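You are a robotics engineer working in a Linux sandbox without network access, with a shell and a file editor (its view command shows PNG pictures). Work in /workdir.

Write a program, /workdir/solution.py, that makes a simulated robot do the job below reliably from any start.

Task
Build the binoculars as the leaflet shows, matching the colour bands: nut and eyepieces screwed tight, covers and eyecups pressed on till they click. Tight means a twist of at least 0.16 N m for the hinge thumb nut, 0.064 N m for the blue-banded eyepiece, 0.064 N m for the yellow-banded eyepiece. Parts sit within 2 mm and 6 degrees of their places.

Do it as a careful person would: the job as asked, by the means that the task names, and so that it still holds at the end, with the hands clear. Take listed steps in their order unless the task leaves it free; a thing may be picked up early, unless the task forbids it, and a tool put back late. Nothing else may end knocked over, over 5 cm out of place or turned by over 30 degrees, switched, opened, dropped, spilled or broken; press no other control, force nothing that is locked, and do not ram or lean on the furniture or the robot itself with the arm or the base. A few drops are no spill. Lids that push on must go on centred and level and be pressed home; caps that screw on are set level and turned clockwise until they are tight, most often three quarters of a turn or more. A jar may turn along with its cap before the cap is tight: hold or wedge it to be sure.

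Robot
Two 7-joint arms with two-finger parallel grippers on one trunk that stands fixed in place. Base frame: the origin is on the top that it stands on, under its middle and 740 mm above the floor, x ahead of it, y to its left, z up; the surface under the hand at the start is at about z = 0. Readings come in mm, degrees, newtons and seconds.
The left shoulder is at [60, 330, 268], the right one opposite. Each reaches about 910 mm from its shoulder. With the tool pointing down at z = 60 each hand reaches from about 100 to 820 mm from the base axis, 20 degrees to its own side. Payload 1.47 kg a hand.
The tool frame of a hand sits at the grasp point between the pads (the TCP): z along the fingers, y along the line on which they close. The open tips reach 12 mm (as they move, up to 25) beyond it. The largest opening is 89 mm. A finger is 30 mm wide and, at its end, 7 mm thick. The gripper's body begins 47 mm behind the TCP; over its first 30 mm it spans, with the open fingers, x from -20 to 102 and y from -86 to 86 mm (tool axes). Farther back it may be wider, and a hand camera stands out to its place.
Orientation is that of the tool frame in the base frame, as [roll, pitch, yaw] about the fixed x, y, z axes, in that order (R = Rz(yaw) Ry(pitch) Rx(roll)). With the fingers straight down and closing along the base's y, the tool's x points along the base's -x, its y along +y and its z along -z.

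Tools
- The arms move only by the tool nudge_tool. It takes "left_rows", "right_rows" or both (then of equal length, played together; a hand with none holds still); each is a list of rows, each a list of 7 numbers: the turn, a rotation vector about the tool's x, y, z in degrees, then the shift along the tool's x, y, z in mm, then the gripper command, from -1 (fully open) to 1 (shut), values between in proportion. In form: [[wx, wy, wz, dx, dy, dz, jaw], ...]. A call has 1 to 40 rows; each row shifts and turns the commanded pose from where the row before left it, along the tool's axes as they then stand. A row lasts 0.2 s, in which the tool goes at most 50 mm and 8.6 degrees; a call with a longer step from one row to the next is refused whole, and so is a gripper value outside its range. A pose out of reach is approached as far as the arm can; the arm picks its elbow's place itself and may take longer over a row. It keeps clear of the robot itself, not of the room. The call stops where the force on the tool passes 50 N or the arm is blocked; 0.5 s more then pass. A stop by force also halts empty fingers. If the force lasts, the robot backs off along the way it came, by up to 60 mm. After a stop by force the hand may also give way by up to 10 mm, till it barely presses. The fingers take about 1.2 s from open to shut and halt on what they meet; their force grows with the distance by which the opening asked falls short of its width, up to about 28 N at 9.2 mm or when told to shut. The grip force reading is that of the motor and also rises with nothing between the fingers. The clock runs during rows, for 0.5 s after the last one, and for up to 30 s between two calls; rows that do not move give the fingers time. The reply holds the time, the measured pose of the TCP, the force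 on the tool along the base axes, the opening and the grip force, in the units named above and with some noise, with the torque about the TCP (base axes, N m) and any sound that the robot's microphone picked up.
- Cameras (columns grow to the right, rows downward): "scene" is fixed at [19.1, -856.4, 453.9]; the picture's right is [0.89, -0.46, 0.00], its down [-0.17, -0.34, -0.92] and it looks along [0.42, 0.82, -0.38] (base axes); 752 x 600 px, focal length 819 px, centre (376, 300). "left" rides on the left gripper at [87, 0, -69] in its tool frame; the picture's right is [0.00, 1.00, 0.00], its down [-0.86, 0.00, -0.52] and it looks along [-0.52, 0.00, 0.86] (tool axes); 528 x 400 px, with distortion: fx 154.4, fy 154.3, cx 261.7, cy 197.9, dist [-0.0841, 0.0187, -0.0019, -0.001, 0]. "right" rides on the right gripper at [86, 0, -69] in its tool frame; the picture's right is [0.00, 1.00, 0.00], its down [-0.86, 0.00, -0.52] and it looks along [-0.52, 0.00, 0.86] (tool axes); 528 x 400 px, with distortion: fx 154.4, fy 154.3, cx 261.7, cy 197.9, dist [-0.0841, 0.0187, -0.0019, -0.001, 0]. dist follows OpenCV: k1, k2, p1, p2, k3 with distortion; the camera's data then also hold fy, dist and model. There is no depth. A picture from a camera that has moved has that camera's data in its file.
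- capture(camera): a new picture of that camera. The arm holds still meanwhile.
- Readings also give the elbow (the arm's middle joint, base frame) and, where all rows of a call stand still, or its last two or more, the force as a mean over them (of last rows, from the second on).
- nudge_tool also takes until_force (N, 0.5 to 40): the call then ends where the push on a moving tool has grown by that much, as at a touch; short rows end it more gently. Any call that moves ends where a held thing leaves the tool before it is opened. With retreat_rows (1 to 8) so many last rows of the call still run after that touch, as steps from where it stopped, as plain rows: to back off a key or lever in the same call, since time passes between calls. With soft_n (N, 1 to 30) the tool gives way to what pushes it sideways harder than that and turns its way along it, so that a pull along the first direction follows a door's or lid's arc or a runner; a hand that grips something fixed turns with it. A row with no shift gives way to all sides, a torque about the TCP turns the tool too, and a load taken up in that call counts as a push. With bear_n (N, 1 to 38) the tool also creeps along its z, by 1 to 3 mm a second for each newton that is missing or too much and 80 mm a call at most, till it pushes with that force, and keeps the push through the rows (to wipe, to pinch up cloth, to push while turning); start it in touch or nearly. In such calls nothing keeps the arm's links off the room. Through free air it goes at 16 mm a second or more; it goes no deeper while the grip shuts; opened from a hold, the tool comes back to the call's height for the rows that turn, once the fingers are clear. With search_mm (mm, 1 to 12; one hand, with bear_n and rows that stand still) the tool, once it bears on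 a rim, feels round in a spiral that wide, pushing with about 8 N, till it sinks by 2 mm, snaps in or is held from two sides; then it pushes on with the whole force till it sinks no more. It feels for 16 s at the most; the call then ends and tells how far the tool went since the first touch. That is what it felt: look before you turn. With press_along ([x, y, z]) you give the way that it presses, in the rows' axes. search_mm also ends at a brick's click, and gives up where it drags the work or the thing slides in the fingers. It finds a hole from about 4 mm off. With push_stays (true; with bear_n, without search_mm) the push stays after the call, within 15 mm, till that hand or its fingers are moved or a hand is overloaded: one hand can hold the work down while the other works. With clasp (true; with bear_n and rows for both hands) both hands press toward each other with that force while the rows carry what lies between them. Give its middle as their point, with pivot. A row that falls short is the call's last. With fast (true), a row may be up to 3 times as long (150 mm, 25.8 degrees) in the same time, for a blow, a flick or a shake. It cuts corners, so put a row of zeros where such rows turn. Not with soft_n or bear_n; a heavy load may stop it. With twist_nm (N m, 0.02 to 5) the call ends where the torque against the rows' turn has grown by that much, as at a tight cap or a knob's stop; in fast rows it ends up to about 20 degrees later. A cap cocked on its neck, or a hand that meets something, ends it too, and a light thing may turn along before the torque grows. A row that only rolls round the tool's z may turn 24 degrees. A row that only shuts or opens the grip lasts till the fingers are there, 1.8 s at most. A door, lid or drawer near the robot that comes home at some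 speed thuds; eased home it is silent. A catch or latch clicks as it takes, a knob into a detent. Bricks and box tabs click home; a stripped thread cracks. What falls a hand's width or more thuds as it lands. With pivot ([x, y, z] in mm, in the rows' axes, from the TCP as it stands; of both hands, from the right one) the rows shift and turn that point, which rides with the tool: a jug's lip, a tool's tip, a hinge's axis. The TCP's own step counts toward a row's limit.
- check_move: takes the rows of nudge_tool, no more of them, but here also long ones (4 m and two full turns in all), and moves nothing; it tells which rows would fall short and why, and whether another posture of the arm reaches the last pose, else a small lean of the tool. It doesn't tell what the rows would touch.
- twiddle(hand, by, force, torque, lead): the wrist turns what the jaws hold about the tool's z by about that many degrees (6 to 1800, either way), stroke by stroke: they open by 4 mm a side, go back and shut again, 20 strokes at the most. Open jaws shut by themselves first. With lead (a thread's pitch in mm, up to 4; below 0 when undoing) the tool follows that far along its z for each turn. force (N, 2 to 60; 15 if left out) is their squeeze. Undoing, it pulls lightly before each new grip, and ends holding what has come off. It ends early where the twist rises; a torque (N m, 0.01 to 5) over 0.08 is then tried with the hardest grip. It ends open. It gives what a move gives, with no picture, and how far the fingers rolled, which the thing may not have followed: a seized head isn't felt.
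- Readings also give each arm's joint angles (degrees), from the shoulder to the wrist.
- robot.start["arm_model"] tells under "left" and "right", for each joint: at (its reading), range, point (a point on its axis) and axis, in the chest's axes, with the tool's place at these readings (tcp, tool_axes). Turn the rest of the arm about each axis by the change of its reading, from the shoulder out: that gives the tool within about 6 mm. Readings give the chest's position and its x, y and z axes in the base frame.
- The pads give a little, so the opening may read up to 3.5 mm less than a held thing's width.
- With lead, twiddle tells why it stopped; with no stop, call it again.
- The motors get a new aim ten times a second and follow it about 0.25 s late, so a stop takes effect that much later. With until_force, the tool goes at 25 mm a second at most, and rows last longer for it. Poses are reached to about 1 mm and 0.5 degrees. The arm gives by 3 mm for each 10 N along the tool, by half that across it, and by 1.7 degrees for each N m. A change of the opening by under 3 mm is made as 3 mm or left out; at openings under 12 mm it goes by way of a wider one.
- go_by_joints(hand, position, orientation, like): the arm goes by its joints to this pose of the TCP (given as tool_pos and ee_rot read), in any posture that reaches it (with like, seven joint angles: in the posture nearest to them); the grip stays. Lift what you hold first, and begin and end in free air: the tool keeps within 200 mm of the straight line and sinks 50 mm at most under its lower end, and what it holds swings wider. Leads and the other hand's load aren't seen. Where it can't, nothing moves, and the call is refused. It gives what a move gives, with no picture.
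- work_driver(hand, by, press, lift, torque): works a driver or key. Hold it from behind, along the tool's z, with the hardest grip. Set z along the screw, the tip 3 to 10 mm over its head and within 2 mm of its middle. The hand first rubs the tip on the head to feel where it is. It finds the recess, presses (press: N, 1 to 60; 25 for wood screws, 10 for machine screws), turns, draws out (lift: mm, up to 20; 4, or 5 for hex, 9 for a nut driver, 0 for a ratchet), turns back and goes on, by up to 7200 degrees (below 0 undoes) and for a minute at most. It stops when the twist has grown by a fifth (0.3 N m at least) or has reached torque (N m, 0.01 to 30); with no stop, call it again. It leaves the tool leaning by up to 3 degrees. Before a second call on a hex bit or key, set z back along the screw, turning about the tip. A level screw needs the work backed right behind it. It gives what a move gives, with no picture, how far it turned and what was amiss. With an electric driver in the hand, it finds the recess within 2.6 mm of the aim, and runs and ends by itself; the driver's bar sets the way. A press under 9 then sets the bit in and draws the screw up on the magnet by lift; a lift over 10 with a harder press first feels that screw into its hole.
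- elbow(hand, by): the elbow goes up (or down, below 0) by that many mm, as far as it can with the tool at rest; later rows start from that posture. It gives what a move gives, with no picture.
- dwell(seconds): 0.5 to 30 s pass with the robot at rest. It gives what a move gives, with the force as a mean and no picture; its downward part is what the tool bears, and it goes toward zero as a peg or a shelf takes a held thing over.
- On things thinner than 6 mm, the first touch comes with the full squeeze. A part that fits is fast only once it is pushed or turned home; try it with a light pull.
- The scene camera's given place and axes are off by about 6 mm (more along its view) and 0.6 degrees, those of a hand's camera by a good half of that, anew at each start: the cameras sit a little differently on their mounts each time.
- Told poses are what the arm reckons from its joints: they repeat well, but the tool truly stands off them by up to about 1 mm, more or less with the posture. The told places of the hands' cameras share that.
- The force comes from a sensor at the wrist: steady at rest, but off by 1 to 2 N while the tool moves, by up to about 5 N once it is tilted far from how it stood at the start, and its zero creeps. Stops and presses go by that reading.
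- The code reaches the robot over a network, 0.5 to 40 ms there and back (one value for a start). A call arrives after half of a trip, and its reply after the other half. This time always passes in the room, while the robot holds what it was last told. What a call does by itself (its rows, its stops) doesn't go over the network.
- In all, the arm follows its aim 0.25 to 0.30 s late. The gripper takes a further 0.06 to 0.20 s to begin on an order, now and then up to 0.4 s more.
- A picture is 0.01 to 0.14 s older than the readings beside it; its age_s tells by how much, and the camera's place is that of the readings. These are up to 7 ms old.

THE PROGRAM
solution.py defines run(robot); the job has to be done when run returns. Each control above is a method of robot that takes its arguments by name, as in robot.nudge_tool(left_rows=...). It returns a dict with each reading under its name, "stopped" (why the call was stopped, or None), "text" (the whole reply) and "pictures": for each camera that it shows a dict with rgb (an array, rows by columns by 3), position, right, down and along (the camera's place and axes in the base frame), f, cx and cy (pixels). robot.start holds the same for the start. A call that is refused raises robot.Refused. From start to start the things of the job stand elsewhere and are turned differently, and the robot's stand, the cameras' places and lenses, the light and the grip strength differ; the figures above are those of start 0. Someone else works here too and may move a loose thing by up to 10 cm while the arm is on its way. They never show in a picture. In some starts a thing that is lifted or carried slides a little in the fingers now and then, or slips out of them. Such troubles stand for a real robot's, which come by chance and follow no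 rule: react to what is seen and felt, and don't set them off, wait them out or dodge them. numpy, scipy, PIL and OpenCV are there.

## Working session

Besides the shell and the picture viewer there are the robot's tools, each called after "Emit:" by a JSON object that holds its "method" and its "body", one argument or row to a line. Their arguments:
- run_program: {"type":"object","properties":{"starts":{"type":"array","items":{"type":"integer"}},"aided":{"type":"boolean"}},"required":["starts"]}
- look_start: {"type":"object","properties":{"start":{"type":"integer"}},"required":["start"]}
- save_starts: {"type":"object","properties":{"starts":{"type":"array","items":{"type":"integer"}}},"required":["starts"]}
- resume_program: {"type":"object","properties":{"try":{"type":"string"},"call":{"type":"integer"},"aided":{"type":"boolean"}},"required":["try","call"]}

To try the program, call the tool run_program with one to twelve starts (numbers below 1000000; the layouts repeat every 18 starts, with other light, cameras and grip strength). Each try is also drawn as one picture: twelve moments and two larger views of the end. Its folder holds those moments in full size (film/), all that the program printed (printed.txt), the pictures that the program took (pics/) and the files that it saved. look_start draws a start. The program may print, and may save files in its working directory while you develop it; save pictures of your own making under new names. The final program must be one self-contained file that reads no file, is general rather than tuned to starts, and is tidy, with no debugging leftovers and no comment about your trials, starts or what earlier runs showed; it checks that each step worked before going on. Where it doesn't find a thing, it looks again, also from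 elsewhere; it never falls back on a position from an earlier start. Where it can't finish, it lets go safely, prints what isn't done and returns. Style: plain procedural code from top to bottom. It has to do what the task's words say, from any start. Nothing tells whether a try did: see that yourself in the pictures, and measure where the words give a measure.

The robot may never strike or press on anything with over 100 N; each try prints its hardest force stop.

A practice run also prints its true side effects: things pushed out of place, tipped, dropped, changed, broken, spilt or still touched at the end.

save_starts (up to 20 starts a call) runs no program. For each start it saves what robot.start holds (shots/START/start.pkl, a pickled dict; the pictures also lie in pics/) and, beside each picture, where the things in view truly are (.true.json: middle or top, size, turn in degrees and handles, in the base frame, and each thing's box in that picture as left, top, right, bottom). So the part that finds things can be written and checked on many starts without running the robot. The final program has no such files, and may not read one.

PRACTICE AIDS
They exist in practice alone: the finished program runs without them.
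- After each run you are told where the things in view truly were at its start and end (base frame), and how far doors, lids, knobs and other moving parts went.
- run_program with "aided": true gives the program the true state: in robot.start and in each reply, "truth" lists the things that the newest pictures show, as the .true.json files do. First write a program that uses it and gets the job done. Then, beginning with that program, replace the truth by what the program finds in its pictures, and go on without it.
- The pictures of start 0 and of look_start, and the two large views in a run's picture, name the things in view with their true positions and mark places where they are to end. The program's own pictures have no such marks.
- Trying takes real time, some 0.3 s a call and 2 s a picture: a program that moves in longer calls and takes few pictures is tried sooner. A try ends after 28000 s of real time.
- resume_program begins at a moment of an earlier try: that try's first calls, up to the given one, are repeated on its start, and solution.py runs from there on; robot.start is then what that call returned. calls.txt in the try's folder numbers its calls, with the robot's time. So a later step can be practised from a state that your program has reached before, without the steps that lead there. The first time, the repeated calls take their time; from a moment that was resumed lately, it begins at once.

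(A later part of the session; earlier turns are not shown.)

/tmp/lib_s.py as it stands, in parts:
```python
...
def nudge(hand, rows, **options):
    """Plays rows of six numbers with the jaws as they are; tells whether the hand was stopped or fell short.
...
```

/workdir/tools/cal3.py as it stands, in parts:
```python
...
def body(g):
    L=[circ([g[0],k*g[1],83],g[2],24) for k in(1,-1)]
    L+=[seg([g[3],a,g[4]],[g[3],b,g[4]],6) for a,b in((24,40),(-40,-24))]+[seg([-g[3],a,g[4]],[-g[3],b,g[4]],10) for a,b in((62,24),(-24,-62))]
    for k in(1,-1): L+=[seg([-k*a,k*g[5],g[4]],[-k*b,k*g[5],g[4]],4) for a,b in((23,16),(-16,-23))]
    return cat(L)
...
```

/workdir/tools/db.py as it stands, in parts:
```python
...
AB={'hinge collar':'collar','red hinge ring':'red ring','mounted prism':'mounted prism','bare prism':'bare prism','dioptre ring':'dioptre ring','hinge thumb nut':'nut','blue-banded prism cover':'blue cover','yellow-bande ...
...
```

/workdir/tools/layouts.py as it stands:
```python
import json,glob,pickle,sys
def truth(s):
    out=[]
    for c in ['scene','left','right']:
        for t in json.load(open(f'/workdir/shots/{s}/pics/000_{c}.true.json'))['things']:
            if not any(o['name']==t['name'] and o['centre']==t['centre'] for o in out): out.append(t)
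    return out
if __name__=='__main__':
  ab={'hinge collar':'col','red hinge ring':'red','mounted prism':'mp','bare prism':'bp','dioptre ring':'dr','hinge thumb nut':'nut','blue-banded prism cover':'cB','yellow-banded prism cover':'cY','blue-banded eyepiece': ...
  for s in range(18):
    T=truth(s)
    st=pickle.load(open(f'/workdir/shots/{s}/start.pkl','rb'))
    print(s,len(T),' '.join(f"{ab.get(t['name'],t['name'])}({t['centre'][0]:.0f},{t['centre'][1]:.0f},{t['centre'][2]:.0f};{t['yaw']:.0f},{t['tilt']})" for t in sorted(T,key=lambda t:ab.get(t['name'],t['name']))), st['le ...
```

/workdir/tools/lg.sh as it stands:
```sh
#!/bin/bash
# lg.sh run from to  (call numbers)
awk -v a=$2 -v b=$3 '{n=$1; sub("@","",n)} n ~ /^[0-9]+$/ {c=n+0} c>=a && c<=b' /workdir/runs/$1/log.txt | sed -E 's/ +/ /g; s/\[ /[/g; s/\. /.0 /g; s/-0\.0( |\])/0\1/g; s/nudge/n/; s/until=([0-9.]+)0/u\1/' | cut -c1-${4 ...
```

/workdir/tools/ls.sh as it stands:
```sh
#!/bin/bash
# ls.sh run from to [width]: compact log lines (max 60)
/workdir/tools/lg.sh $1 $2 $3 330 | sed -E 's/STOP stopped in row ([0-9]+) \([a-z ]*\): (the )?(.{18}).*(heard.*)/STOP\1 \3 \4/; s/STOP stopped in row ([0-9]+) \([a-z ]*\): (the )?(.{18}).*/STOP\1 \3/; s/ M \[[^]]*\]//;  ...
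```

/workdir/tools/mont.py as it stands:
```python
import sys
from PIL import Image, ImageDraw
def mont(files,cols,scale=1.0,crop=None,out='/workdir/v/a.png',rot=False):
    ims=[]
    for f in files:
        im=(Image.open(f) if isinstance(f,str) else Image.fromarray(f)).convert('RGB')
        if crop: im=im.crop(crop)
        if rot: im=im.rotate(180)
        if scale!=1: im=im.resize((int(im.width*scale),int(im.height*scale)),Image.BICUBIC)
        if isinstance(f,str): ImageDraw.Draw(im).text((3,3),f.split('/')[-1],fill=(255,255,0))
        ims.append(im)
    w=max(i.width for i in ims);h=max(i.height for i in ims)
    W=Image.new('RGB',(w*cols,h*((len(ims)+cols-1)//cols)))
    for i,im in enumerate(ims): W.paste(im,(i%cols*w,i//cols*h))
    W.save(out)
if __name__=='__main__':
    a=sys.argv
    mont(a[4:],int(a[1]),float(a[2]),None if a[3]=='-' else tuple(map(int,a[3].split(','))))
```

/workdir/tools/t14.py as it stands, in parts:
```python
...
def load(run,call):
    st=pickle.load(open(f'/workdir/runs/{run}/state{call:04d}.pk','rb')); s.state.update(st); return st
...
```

```bash
cd /workdir; grep -h "STOP" runs/037_start332/log.txt | grep -v "changed by as\|torque grew\|left the" | cut -c1-250 | head -5; n=$(grep -h "STOP" runs/037_start332/log.txt | grep -v "changed by as\|torque grew\|left the" | head -1 | awk '{print $1}'); tools/ls.sh 037_start332 $((n-8)) $((n+14)) 190 30
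```

```text
      674 1298s r nudge40 [ 658.3 -110.2  311.8] [-12.9  41.2  -0.3] F [-2.8 -1.6 -0.1] M [0.17, -0.26, 0.2] gap 70.0 q [ 17  10  10 104 -44  40  67] STOP stopped in row 23 (right hand): the force on the tool passed its limit
      677 1302s r go_by0 [ 653.9 -162.7  360.2] [-13.4  39.9  -4.1] F [-0.9 -1.5 -1.2] M [0.15, -0.24, 0.17] gap 70.0 q [ 14   6   9 102 -38  48  58] STOP stopped (right hand): the force on the tool passed its limit at 62 N (
      679 1304s r nudge25 [ 652.5 -195.9  339.7] [-16.   38.9  -3.8] F [-0.6 -1.9 -1. ] M [0.21, -0.2, 0.2] gap 70.0 q [ 12   4   7 106 -37  45  58] STOP stopped in row 4 (right hand): the force on the tool passed its limit 
 666 1278s r n3 [160.8 -102.3 53.5] [103.2 -30.1 -0.2] F [0.5 -2.2 -1.1] gap 59.2 
 667 1283s r n22 [448 360.4 98.1] [4.7 60 0.4] F [-1.7 -0.2 -1.9] gap 59.2 q [68 68 10 50 -79 62 107] 
 668 1287s r n14 u4 [448.4 358.9 46.1] [4.7 60 0.4] F [-1.8 -0.6 -2 ] gap 58.7 
 669 1290s r n20 u2.5 [448.9 359.2 35.1] [4.8 60 0.3] F [-1.5 0.1 -0.6] gap 58.7 STOP14 force on the tool 
 truth let_go yellow-banded prism cover [459, 360, 36] -175 0 in tool [5.8 0.1 8.3]
 671 1291s r n1 [448.9 359.2 35 ] [4.8 60 0.3] F [-1.6 -0.2 -1.5] gap 70 
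 672 1293s r n5 [449.6 358.5 90 ] [4.7 60 0.3] F [-1.5 -0.6 -1.4] gap 70 
@672 1293s put_down [0 -46 59.2] -> True
 674 1298s r n40 [658.3 -110.2 311.8] [-12.9 41.2 -0.3] F [-2.8 -1.6 -0.1] gap 70 q [17 10 10 104 -44 40 67] STOP23 force on the tool 
 676 1301s r n12 u8 [657.3 -108.2 360 ] [-13.3 40.6 0.2] F [-1.6 -1.8 -0.1] gap 70 STOP8 force on the tool 
@676 1301s get_clear right -> None
 677 1302s r go_by0 [653.9 -162.7 360.2] [-13.4 39.9 -4.1] F [-0.9 -1.5 -1.2] gap 70 q [14 6 9 102 -38 48 58] STOP stopped (right hand): the force on the tool passed its limit at 62 N (
 679 1304s r n25 [652.5 -195.9 339.7] [-16 38.9 -3.8] F [-0.6 -1.9 -1 ] gap 70 q [12 4 7 106 -37 45 58] STOP4 force on the tool 
 681 1306s r n11 u8 [651.4 -194.7 388.9] [-16 38.1 -3.6] F [-0.8 -1.5 -0.6] gap 70 STOP8 force on the tool 
@681 1306s get_clear right -> None
 682 1309s r go_by0 [251.1 -658.8 319.6] [-60 0.2 0 ] F [0.2 -0.8 -1.1] gap 70 q [-58 -19 -2 122 0 78 1] 
@683 1309s choose_grip yellow cover [0 -46 59.2] [0] -> <left seat yellow cover [460 360.] -85 spec[90 0 0 21 0] c0.4>
 684 1310s l n1 [249 659.3 319.5] [60.3 0.2 -0.2] F [-0.6 0.6 0 ] gap 70 
 685 1314s l n15 [461.7 360.5 156.8] [5.2 0.1 0 ] F [-0.4 0.7 0 ] gap 70 q [-5 -7 1 138 0 50 1] 
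 truth look_at yellow-banded prism cover [458, 360, 36] -175 0 in tool [-3.9 0.2 120.8]
@686 1314s look_at -> True
 looked <yellow cover [458.8 360.1] -85 fit0.93 sup0.59>
 687 1316s l n3 [459.7 360.2 105.8] [5.2 0 -0.1] F [-0.6 0.8 0.1] gap 70 
 688 1317s l n1 u4 [459.5 360.4 110 ] [5.2 0.2 -0.1] F [-0.7 0.6 -0.1] gap 70 
 truth take yellow-banded prism cover [458, 360, 36] -175 0 in tool [-1.8 0.1 74 ]
 measured <yellow cover [458.6 360.1] -85 fit0.93 sup0.61>
```

```bash
cd /workdir; cat > tools/tries.py <<'E'
import sys,glob,re,numpy as np
from collections import defaultdict
out=defaultdict(list)
for run in sys.argv[1:]:
  for d in sorted(glob.glob(f'/workdir/runs/{run}_*')):
    zs=None; last=None; sl=0
    for l in open(d+'/log.txt'):
        m=re.match(r'\s+truth (\S+) (.*?) \[(.*?)\] (\S+) (\S+) in tool \[(.*)\]',l)
        if m and m[1]=='seat_in_hand': last=np.array(m[6].split(),float)
        if m and m[1]=='feel_in': zs=[]; sl=(np.array(m[6].split(),float)-last)[2]
        m=re.match(r'\s+(\d+) \d+s . nudge(\d+) until=2.50 \[(.*?)\]',l)
        if m and zs is not None and int(m[2])>8 and 'STOP' in l: zs.append(float(m[3].split()[2]))
        m=re.match(r'@(\d+) \d+s feel_in <\w+ seat ([a-z ]+) \[.*> \[(.*?)\] .*-> (\w+)',l)
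        if m and zs is not None:
            z=float(m[3].split()[2]); h=[round(v-z,1) for v in zs]
            out[m[2].split()[-1] if 'prism' not in m[2] and 'ring' not in m[2] else m[2]].append((d[-3:]+':'+m[1],h,m[4],round(sl,1))); zs=None
for k,v in out.items():
    one=[h[0] for _,h,r,_ in v if len(h)==1 and r=='True']
    print(k,len(v),'first try',len(one),'heights',np.percentile(one,[0,10,50,90,100]).round(1))
    for n,h,r,sl in v:
        if not(len(h)==1 and r=='True'): print('    ',n,r,'slide',sl,len(h),h[:7],h[-1:] if len(h)>7 else '')
E
python3 tools/tries.py 036 037 | grep -v " 329:[4-9]\| 329:1" | cut -c1-150
```

```text
collar 24 first try 19 heights [-0.3 -0.2  0.   0.1  0.2]
     306:72 True slide -0.4 2 [30.7, -0.1] 
     310:73 True slide -0.6 3 [30.8, 30.4, -0.4] 
     313:139 True slide 0.1 3 [30.4, 31.4, 0.2] 
     314:78 True slide -0.8 5 [30.0, 30.3, 30.7, 30.4, -0.8] 
     327:72 True slide -0.4 2 [30.6, -0.2] 
red ring 24 first try 22 heights [-0.3 -0.2  0.   0.1  0.4]
     314:123 True slide 0.0 3 [16.6, 17.1, -0.1] 
     326:95 True slide 0.2 2 [17.1, -0.1] 
nut 24 first try 23 heights [-1.4 -0.4  0.1  0.4  0.5]
     334:115 True slide -0.7 2 [1.8, -0.1] 
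mounted prism 60 first try 22 heights [-0.3 -0.2  0.   0.4  0.4]
     306:191 True slide -0.9 5 [17.4, 17.6, 18.2, 17.5, -0.3] 
     307:183 True slide 0.1 2 [17.5, -0.4] 
     307:207 True slide -0.3 3 [18.4, 16.9, 0.0] 
     309:214 False slide 1.6 17 [20.0, 2.6, 2.2, 2.4, 2.2, 2.5, 2.7] [8.0]
     309:242 False slide -0.5 0 [] 
     309:267 False slide 3.1 0 [] 
     309:292 False slide -0.1 0 [] 
     309:317 False slide -0.4 0 [] 
     309:342 False slide 0.2 0 [] 
     309:367 False slide 0.3 0 [] 
     310:233 True slide 0.3 3 [22.7, 5.5, 0.3] 
     310:284 True slide -0.6 6 [22.0, 22.5, 23.5, 22.7, 5.0, -0.3] 
     312:214 True slide -0.1 6 [24.3, 23.2, 25.2, 23.2, 23.1, 0.0] 
     320:253 False slide 0.7 0 [] 
     322:241 True slide 0.4 7 [21.7, 5.6, 6.7, 5.5, 7.3, 5.3, 0.1] 
     323:181 True slide -0.2 2 [5.0, -0.3] 
     323:203 True slide -0.3 2 [17.5, -0.2] 
     326:209 True slide 0.3 6 [18.1, 18.1, 17.7, 18.7, 4.9, 0.3] 
     327:198 True slide -0.3 3 [19.7, 17.8, 2.7] 
     329:260 False slide 4.8 4 [13.1, 10.3, 9.3, 9.1] 
     329:377 False slide -0.5 17 [19.8, 20.1, 19.8, 19.9, 19.8, 19.9, 20.0] [19.9]
     332:339 True slide -0.1 2 [5.0, -0.1] 
     333:212 True slide -0.2 3 [22.5, 22.9, 0.1] 
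     334:194 True slide 0.3 2 [5.4, 0.4] 
     335:187 True slide 0.2 2 [5.0, -0.1] 
     336:259 True slide 0.1 2 [5.7, 0.2] 
     338:196 True slide 0.1 3 [22.2, 20.0, 0.3] 
     339:192 True slide -0.2 3 [7.1, 8.6, 0.2] 
     339:234 True slide -0.3 2 [5.6, 0.1] 
     340:245 True slide -0.7 2 [22.2, 3.6] 
     341:190 True slide 1.0 2 [6.3, 1.3] 
bare prism 45 first try 26 heights [-0.2 -0.   0.1  0.3  0.7]
     306:253 True slide 0.6 12 [5.4, 5.5, 3.7, 3.8, 3.6, 5.7, 4.5] [0.5]
     310:326 True slide 0.3 2 [3.7, 0.6] 
     312:245 True slide 1.5 6 [2.0, 1.8, 2.0, 1.8, 1.8, 1.7] 
     312:322 True slide -0.2 4 [3.2, 3.1, 5.1, 0.3] 
     313:360 True slide 0.4 3 [3.0, 3.2, 0.3] 
     320:379 False slide 2.0 17 [7.0, 6.5, 6.7, 6.5, 6.6, 6.8, 6.4] [6.6]
     320:418 True slide -0.3 7 [3.0, 4.8, 4.7, 4.7, 3.0, 2.6, 0.0] 
     326:281 False slide 3.2 5 [8.0, 6.2, 3.0, 3.0, 3.1] 
     326:365 False slide 2.6 17 [2.7, 2.5, 4.8, 6.2, 2.6, 2.5, 2.6] [6.4]
     326:400 True slide 0.0 4 [4.0, 4.0, 3.2, -0.2] 
     326:447 True slide 0.6 3 [3.1, 5.0, 0.4] 
     332:451 True slide -0.4 5 [3.6, 2.6, 2.9, 3.2, -0.2] 
     332:562 True slide -0.7 2 [4.5, -0.1] 
     333:289 True slide -0.4 6 [2.8, 3.0, 2.4, 2.9, 2.6, 0.1] 
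     336:336 True slide -0.1 5 [3.2, 3.7, 3.1, 3.3, 0.3] 
     338:263 True slide -0.3 2 [3.2, 0.5] 
     338:373 True slide 0.4 6 [3.5, 3.4, 4.1, 3.5, 2.9, 0.1] 
     339:305 True slide -0.1 5 [3.6, 2.9, 4.9, 3.5, 0.0] 
     340:566 True slide -0.1 6 [4.6, 2.9, 3.8, 4.3, 3.1, 0.2] 
cover 46 first try 40 heights [-1.1 -0.2  0.3  1.9  2.8]
     310:370 True slide 1.4 2 [4.5, 0.8] 
     310:452 False slide 4.4 17 [3.8, 4.8, 5.9, 3.6, 5.6, 7.5, 6.7] [11.4]
     313:493 True slide 0.1 2 [28.8, 2.3] 
     326:538 False slide 15.0 11 [14.8, 16.7, 14.7, 15.2, 14.6, 15.0, 15.0] [14.8]
     326:580 False slide 7.0 5 [7.5, 9.8, 8.9, 11.3, 7.4] 
     327:691 False slide 14.4 12 [44.8, 44.7, 44.2, 44.5, 44.7, 44.6, 44.7] [15.3]
eyepiece 47 first try 38 heights [-1.4 -0.6 -0.2  0.3  1.3]
     310:563 False slide 5.7 7 [5.6, 5.9, 5.6, 5.7, 5.9, 7.2, 9.5] 
     314:789 False slide 0.3 0 [] 
     314:812 False slide -0.2 0 [] 
     314:835 False slide -0.3 0 [] 
     314:858 False slide -0.2 0 [] 
     314:881 False slide -0.1 0 [] 
     314:904 False slide -0.3 0 [] 
     314:927 False slide 0.2 0 [] 
     314:950 False slide 0.2 0 [] 
dioptre ring 35 first try 19 heights [-0.7 -0.1  0.1  0.5  0.7]
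     306:562 True slide 0.0 7 [15.4, 15.4, 15.5, 16.1, 15.5, 13.7, 0.0] 
     306:613 True slide -1.9 15 [14.2, 14.2, 14.2, 14.5, 14.0, 14.1, 12.4] [-2.0]
     307:599 True slide 0.7 6 [14.3, 15.7, 15.6, 15.4, 12.2, 0.2] 
     310:737 True slide 1.1 3 [15.4, 16.0, 0.3] 
     312:786 True slide 0.4 2 [14.6, 0.1] 
     313:716 True slide 0.5 4 [14.6, 14.9, 15.9, 0.1] 
     320:816 True slide 0.8 14 [16.1, 17.0, 16.5, 16.6, 15.6, 14.6, 14.6] [1.1]
     326:887 True slide 0.2 6 [16.4, 15.1, 15.3, 16.2, 14.8, 0.1] 
     334:668 True slide 0.8 2 [14.7, 0.4] 
     335:623 True slide 0.1 13 [14.4, 15.2, 15.8, 13.9, 13.6, 14.2, 15.2] [-0.4]
     336:819 True slide 0.6 3 [14.5, 15.6, 0.5] 
     338:690 True slide 0.4 6 [14.2, 16.1, 16.0, 15.8, 14.2, 0.1] 
     339:605 True slide 0.8 3 [12.1, 14.2, 0.1] 
     340:902 True slide 0.7 5 [14.5, 15.6, 16.1, 14.9, 0.2] 
     340:1004 True slide 0.0 4 [15.5, 15.8, 16.4, 0.3] 
     341:579 True slide 0.2 5 [14.8, 14.5, 16.1, 16.1, 0.2] 
eyecup 34 first try 21 heights [-1.3 -0.8 -0.3  1.5  1.8]
     306:646 True slide -0.9 6 [3.8, 3.3, 3.5, 3.7, 3.6, -0.9] 
     312:846 True slide -0.7 3 [2.3, 4.0, -0.3] 
     313:761 True slide -0.3 2 [3.8, 1.4] 
     319:702 True slide 0.2 3 [4.5, 2.2, -0.2] 
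     332:998 True slide 0.3 3 [2.5, 2.4, 0.0] 
     334:745 True slide -0.4 3 [4.3, 1.9, -0.7] 
     335:655 True slide -0.2 4 [4.3, 3.3, 2.5, -0.4] 
     336:856 True slide 0.1 6 [4.3, 2.6, 3.2, 4.2, 2.6, 0.2] 
     336:907 True slide -1.1 5 [2.3, 3.6, 3.4, 2.2, 0.8] 
     338:721 True slide -0.5 4 [4.2, 1.9, 3.4, -0.6] 
     338:773 True slide 0.3 5 [2.4, 4.3, 4.1, 4.4, -0.3] 
     340:1041 True slide -0.5 6 [4.2, 2.6, 3.7, 2.2, 1.9, -0.4] 
     340:1092 True slide -1.2 4 [3.5, 2.7, 2.9, -0.8] 
```

```bash
cd /workdir; cat > tools/offs.py <<'E'
import sys,glob,re,numpy as np
from collections import defaultdict
ok=defaultdict(list); bad=defaultdict(list)
for run in sys.argv[1:]:
  for d in sorted(glob.glob(f'/workdir/runs/{run}_*')):
    zs=None; body=None
    for l in open(d+'/log.txt'):
        m=re.match(r'\s+\[.*\] \(array\(\[(.*?)\]',l)
        if m: body=np.array(m[1].split(','),float)
        m=re.match(r'\s+(\d+) \d+s . nudge(\d+)( until=[\d.]+)? \[(.*?)\]',l)
        if m and m[3]==' until=4.00': zs=[]; prev=None
        if m and zs is not None and m[3]==' until=2.50' and int(m[2])>8 and 'STOP' in l: zs.append(np.array(m[4].split(),float))
        m=re.match(r'@(\d+) \d+s feel_in <(\w+) seat ([a-z ]+) \[.*> \[(.*?)\] .*-> (\w+)',l)
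        if m and zs and m[5]=='True':
            p=np.array(m[4].split(),float); k=(m[3].replace('blue ','').replace('yellow ',''),int(np.sign(round((p[1]-body[1])/30))))
            ok[k].append((zs[-1]-p)[:2]); bad[k]+=[(z-p)[:2] for z in zs[:-1]]
for k in sorted(ok):
    a=np.array(ok[k]); b=np.array(bad[k]).reshape(-1,2)
    print(k,len(a),'ok',a.mean(0).round(2),a.std(0).round(2),'bad',len(b),b.mean(0).round(2) if len(b) else '')
E
python3 tools/offs.py 032 036 037; cat tools/seats.py | head -20; python3 tools/seats.py 037 | head -20 | cut -c1-160
```

```text
('bare prism', -1) 29 ok [0.15 0.07] [0.45 0.35] bad 40 [0.31 0.19]
('bare prism', 1) 30 ok [0.05 0.14] [0.42 0.49] bad 49 [0.28 0.3 ]
('collar', 0) 36 ok [0.13 0.01] [0.35 0.37] bad 10 [0.47 0.2 ]
('cover', -1) 26 ok [0.18 0.17] [0.3  0.36] bad 0 
('cover', 1) 27 ok [0.3  0.23] [0.25 0.3 ] bad 2 [-0.05 -0.1 ]
('dioptre ring', -1) 22 ok [-0.25 -0.13] [0.6  0.66] bad 66 [0.15 0.33]
('dioptre ring', 1) 23 ok [-0.04 -0.11] [0.42 0.43] bad 35 [0.31 0.3 ]
('eyecup', -1) 20 ok [-0.06  0.11] [0.45 0.37] bad 23 [0.42 0.27]
('eyecup', 1) 20 ok [0.08 0.01] [0.38 0.55] bad 28 [0.22 0.29]
('eyepiece', -1) 23 ok [-0.05 -0.22] [0.32 0.29] bad 0 
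('eyepiece', 1) 25 ok [-0.02 -0.06] [0.33 0.3 ] bad 0 
('mounted prism', -1) 30 ok [ 0.13 -0.04] [0.5  0.39] bad 32 [0.14 0.24]
('mounted prism', 1) 32 ok [0.27 0.14] [0.44 0.45] bad 33 [0.32 0.18]
('nut', 0) 36 ok [-0.03  0.19] [0.35 0.38] bad 3 [ 0.73 -0.23]
('red ring', 0) 36 ok [0.21 0.16] [0.28 0.36] bad 7 [0.54 0.07]
import sys,glob,re,numpy as np
R={}
for d in sorted(sum([glob.glob(f'/workdir/runs/{a}_*') for a in sys.argv[1:]],[])):
    Z=[]
    for l in open(d+'/log.txt'):
        m=re.match(r'\s+\d+ \d+s . nudge\d+ until=2.50 \[(.*?)\]',l)
        if m: Z.append(float(m[1].split()[2]))
        if l.startswith('@'):
            m=re.match(r'@(\d+) \d+s feel_in <\w+ seat (\D+) \[.*> \[(.*?)\] .*-> (\w+)',l)
            if m and Z and not (d.endswith('309') and int(m[1])>214):
                h=np.round(np.array(Z)-float(m[3].split()[2]),1); R.setdefault(m[2].split()[-1] if 'cover' in m[2] or 'eyep' in m[2] else m[2],[]).append((d[-3:],m[4],h))
            Z=[]
for k,v in R.items():
    last=np.array([h[-1] for _,ok,h in v if ok=='True']); print(k,len(v),'final',np.percentile(last,[0,10,50,90,100]).round(1),'| caught:',' '.join(f"{d}{'' if ok=='True' else '!'}:"+','.join(map(str,h[:-1][:5] if ok=='True' else h[:5])) for d,ok,h in v if len(h)>1 or ok!='True')[:420])
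collar 12 final [-0.3 -0.2  0.   0.1  0.2] | caught: 327:30.6,33.3
red ring 12 final [-0.3 -0.3 -0.1  0.1  0.4] | caught: 326:17.1,18.9
nut 12 final [-1.4 -0.1  0.   0.3  0.3] | caught: 334:1.8,8.9
mounted prism 31 final [-0.2 -0.1  0.1  1.2  3.6] | caught: 326:18.1,21.7,18.1,21.3,17.7 327:19.7,22.8,17.8,19.5 329!:13.1,15.6,10.3,12.5,9.3 329!:19.8,22.0,20.
bare prism 24 final [-0.2 -0.1  0.1  0.4  0.7] | caught: 326!:8.0,10.0,6.2,8.7,3.0 326!:2.7,9.4,2.5,8.7,4.8 326:4.0,9.1,4.0,8.6,3.2 326:3.1,9.2,5.0,8.6 332:3.6,
cover 25 final [-0.2  0.   0.2  1.8  2.8] | caught: 326!:14.8,17.0,16.7,19.5,14.7 326!:9.5,7.5,9.4,9.8,11.7 326:8.9 326:8.3 327:9.0 327!:44.8,47.5,44.7,46.7,44.
eyepiece 20 final [-0.6 -0.3 -0.1  0.2  1.3] | caught: 
dioptre ring 19 final [-0.4 -0.   0.1  0.4  0.7] | caught: 326:16.4,18.5,15.1,17.5,15.3 334:14.7,16.8 335:14.4,17.7,15.2,17.3,15.8 336:14.5,17.2,15.6,18.3 338:1
eyecup 18 final [-0.9 -0.8 -0.4  0.9  1.5] | caught: 332:2.5,9.5,2.4,9.2 334:4.3,9.3,1.9,9.7 335:4.3,8.8,3.3,9.0,2.5 336:4.3,9.5,2.6,9.7,3.2 336:2.3,8.9,3.6,9.2
```

```bash
cd /workdir/tools; cat > inh.py <<'E'
from db import *; import os
def collect(runs):
    out=[]
    for run in runs:
      for d in sorted(glob.glob(f'/workdir/runs/{run}_*')):
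        ref=None
        for f in sorted(glob.glob(d+'/view*.pkl')):
            v=pickle.load(open(f,'rb'))
            if v['tag'] not in('seat_in_hand','feel_in') or not v['truth']: continue
            g=v['grip']; 
            if g['purpose']!='seat': continue
            c=[t for t in v['truth'] if AB.get(t['name'])==g['part']['kind']]
            if not c: ref=None; continue
            t=min(c,key=lambda t:np.linalg.norm(np.array(t['centre'])-v['position']))
            v['in']=(np.array(t['centre'])-v['position'])@v['axes']; v['tilt']=t['tilt']; v['name']=d[-3:]+':'+str(v['call']); v.pop('parts'); v.pop('truth')
            if v['tag']=='seat_in_hand': ref=v
            elif ref is not None and np.linalg.norm(v['in'])<60: out.append((ref,v))
    return out
if __name__=='__main__':
    P=collect(['036','037']); pickle.dump(P,open('/workdir/v/inh.pkl','wb')); print(len(P))
    print([(b['name'],b['grip']['part']['kind'],(b['in']-a['in']).round(1).tolist(),b['tilt']) for a,b in P if (b['in']-a['in'])[2]>1.4])
E
python3 inh.py | cut -c1-1500; cat > t15.py <<'E'
from db import *; import cv2
P=pickle.load(open('/workdir/v/inh.pkl','rb')); ims=[[],[]]
for n in sys.argv[1:]:
    a,b=[p for p in P if p[1]['name']==n][0]
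    for k,v in enumerate((a,b)): ims[k].append(cv2.resize(v['rgb'][105:245,197:327],None,fx=1.5,fy=1.5,interpolation=cv2.INTER_CUBIC))
from PIL import Image
Image.fromarray(np.vstack([np.hstack(r) for r in ims])).save('/workdir/v/a.png')
E
python3 - <<'E'
import pickle
P=pickle.load(open('/workdir/v/inh.pkl','rb')); print([(b['name'],b['grip']['part']['kind']) for a,b in P if b['name'][:3]=='326'])
E
```

```text
339
[('309:179', 'mounted prism', [-1.3, 1.1, 1.6], 1), ('309:265', 'mounted prism', [-1.8, 0.4, 3.1], 1), ('310:416', 'yellow cover', [-1.0, 0.2, 4.4], 1), ('310:549', 'blue eyepiece', [-0.6, -1.8, 5.7], 0), ('312:233', 'bare prism', [0.0, -0.0, 1.5], 0), ('320:344', 'bare prism', [-0.2, 0.7, 2.0], 1), ('326:266', 'bare prism', [0.4, -0.0, 3.2], 0), ('326:313', 'bare prism', [-0.4, -0.2, 2.6], 0), ('326:505', 'blue cover', [-0.9, 0.5, 15.0], 1), ('326:564', 'blue cover', [-0.0, -0.4, 7.0], 1), ('326:952', 'eyecup', [-1.1, -0.2, 1.5], 0), ('327:655', 'yellow cover', [0.6, -0.5, 14.4], 5), ('329:248', 'mounted prism', [-0.2, -0.4, 4.8], 4), ('329:404', 'mounted prism', [0.7, -0.2, 2.3], 1), ('329:572', 'mounted prism', [-0.7, -0.6, 1.7], 1)]
[('326:68', 'collar'), ('326:90', 'red ring'), ('326:113', 'nut'), ('326:192', 'mounted prism'), ('326:246', 'mounted prism'), ('326:266', 'bare prism'), ('326:313', 'bare prism'), ('326:389', 'bare prism'), ('326:439', 'bare prism'), ('326:505', 'blue cover'), ('326:564', 'blue cover'), ('326:603', 'blue cover'), ('326:678', 'yellow cover'), ('326:733', 'blue eyepiece'), ('326:822', 'yellow eyepiece'), ('326:870', 'dioptre ring'), ('326:929', 'dioptre ring'), ('326:952', 'eyecup'), ('326:1011', 'eyecup')]
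```

```bash
cd /workdir/tools; python3 t15.py 329:248 326:266 326:505 310:549 326:870 326:952 326:113
```

```text
(no output)
```

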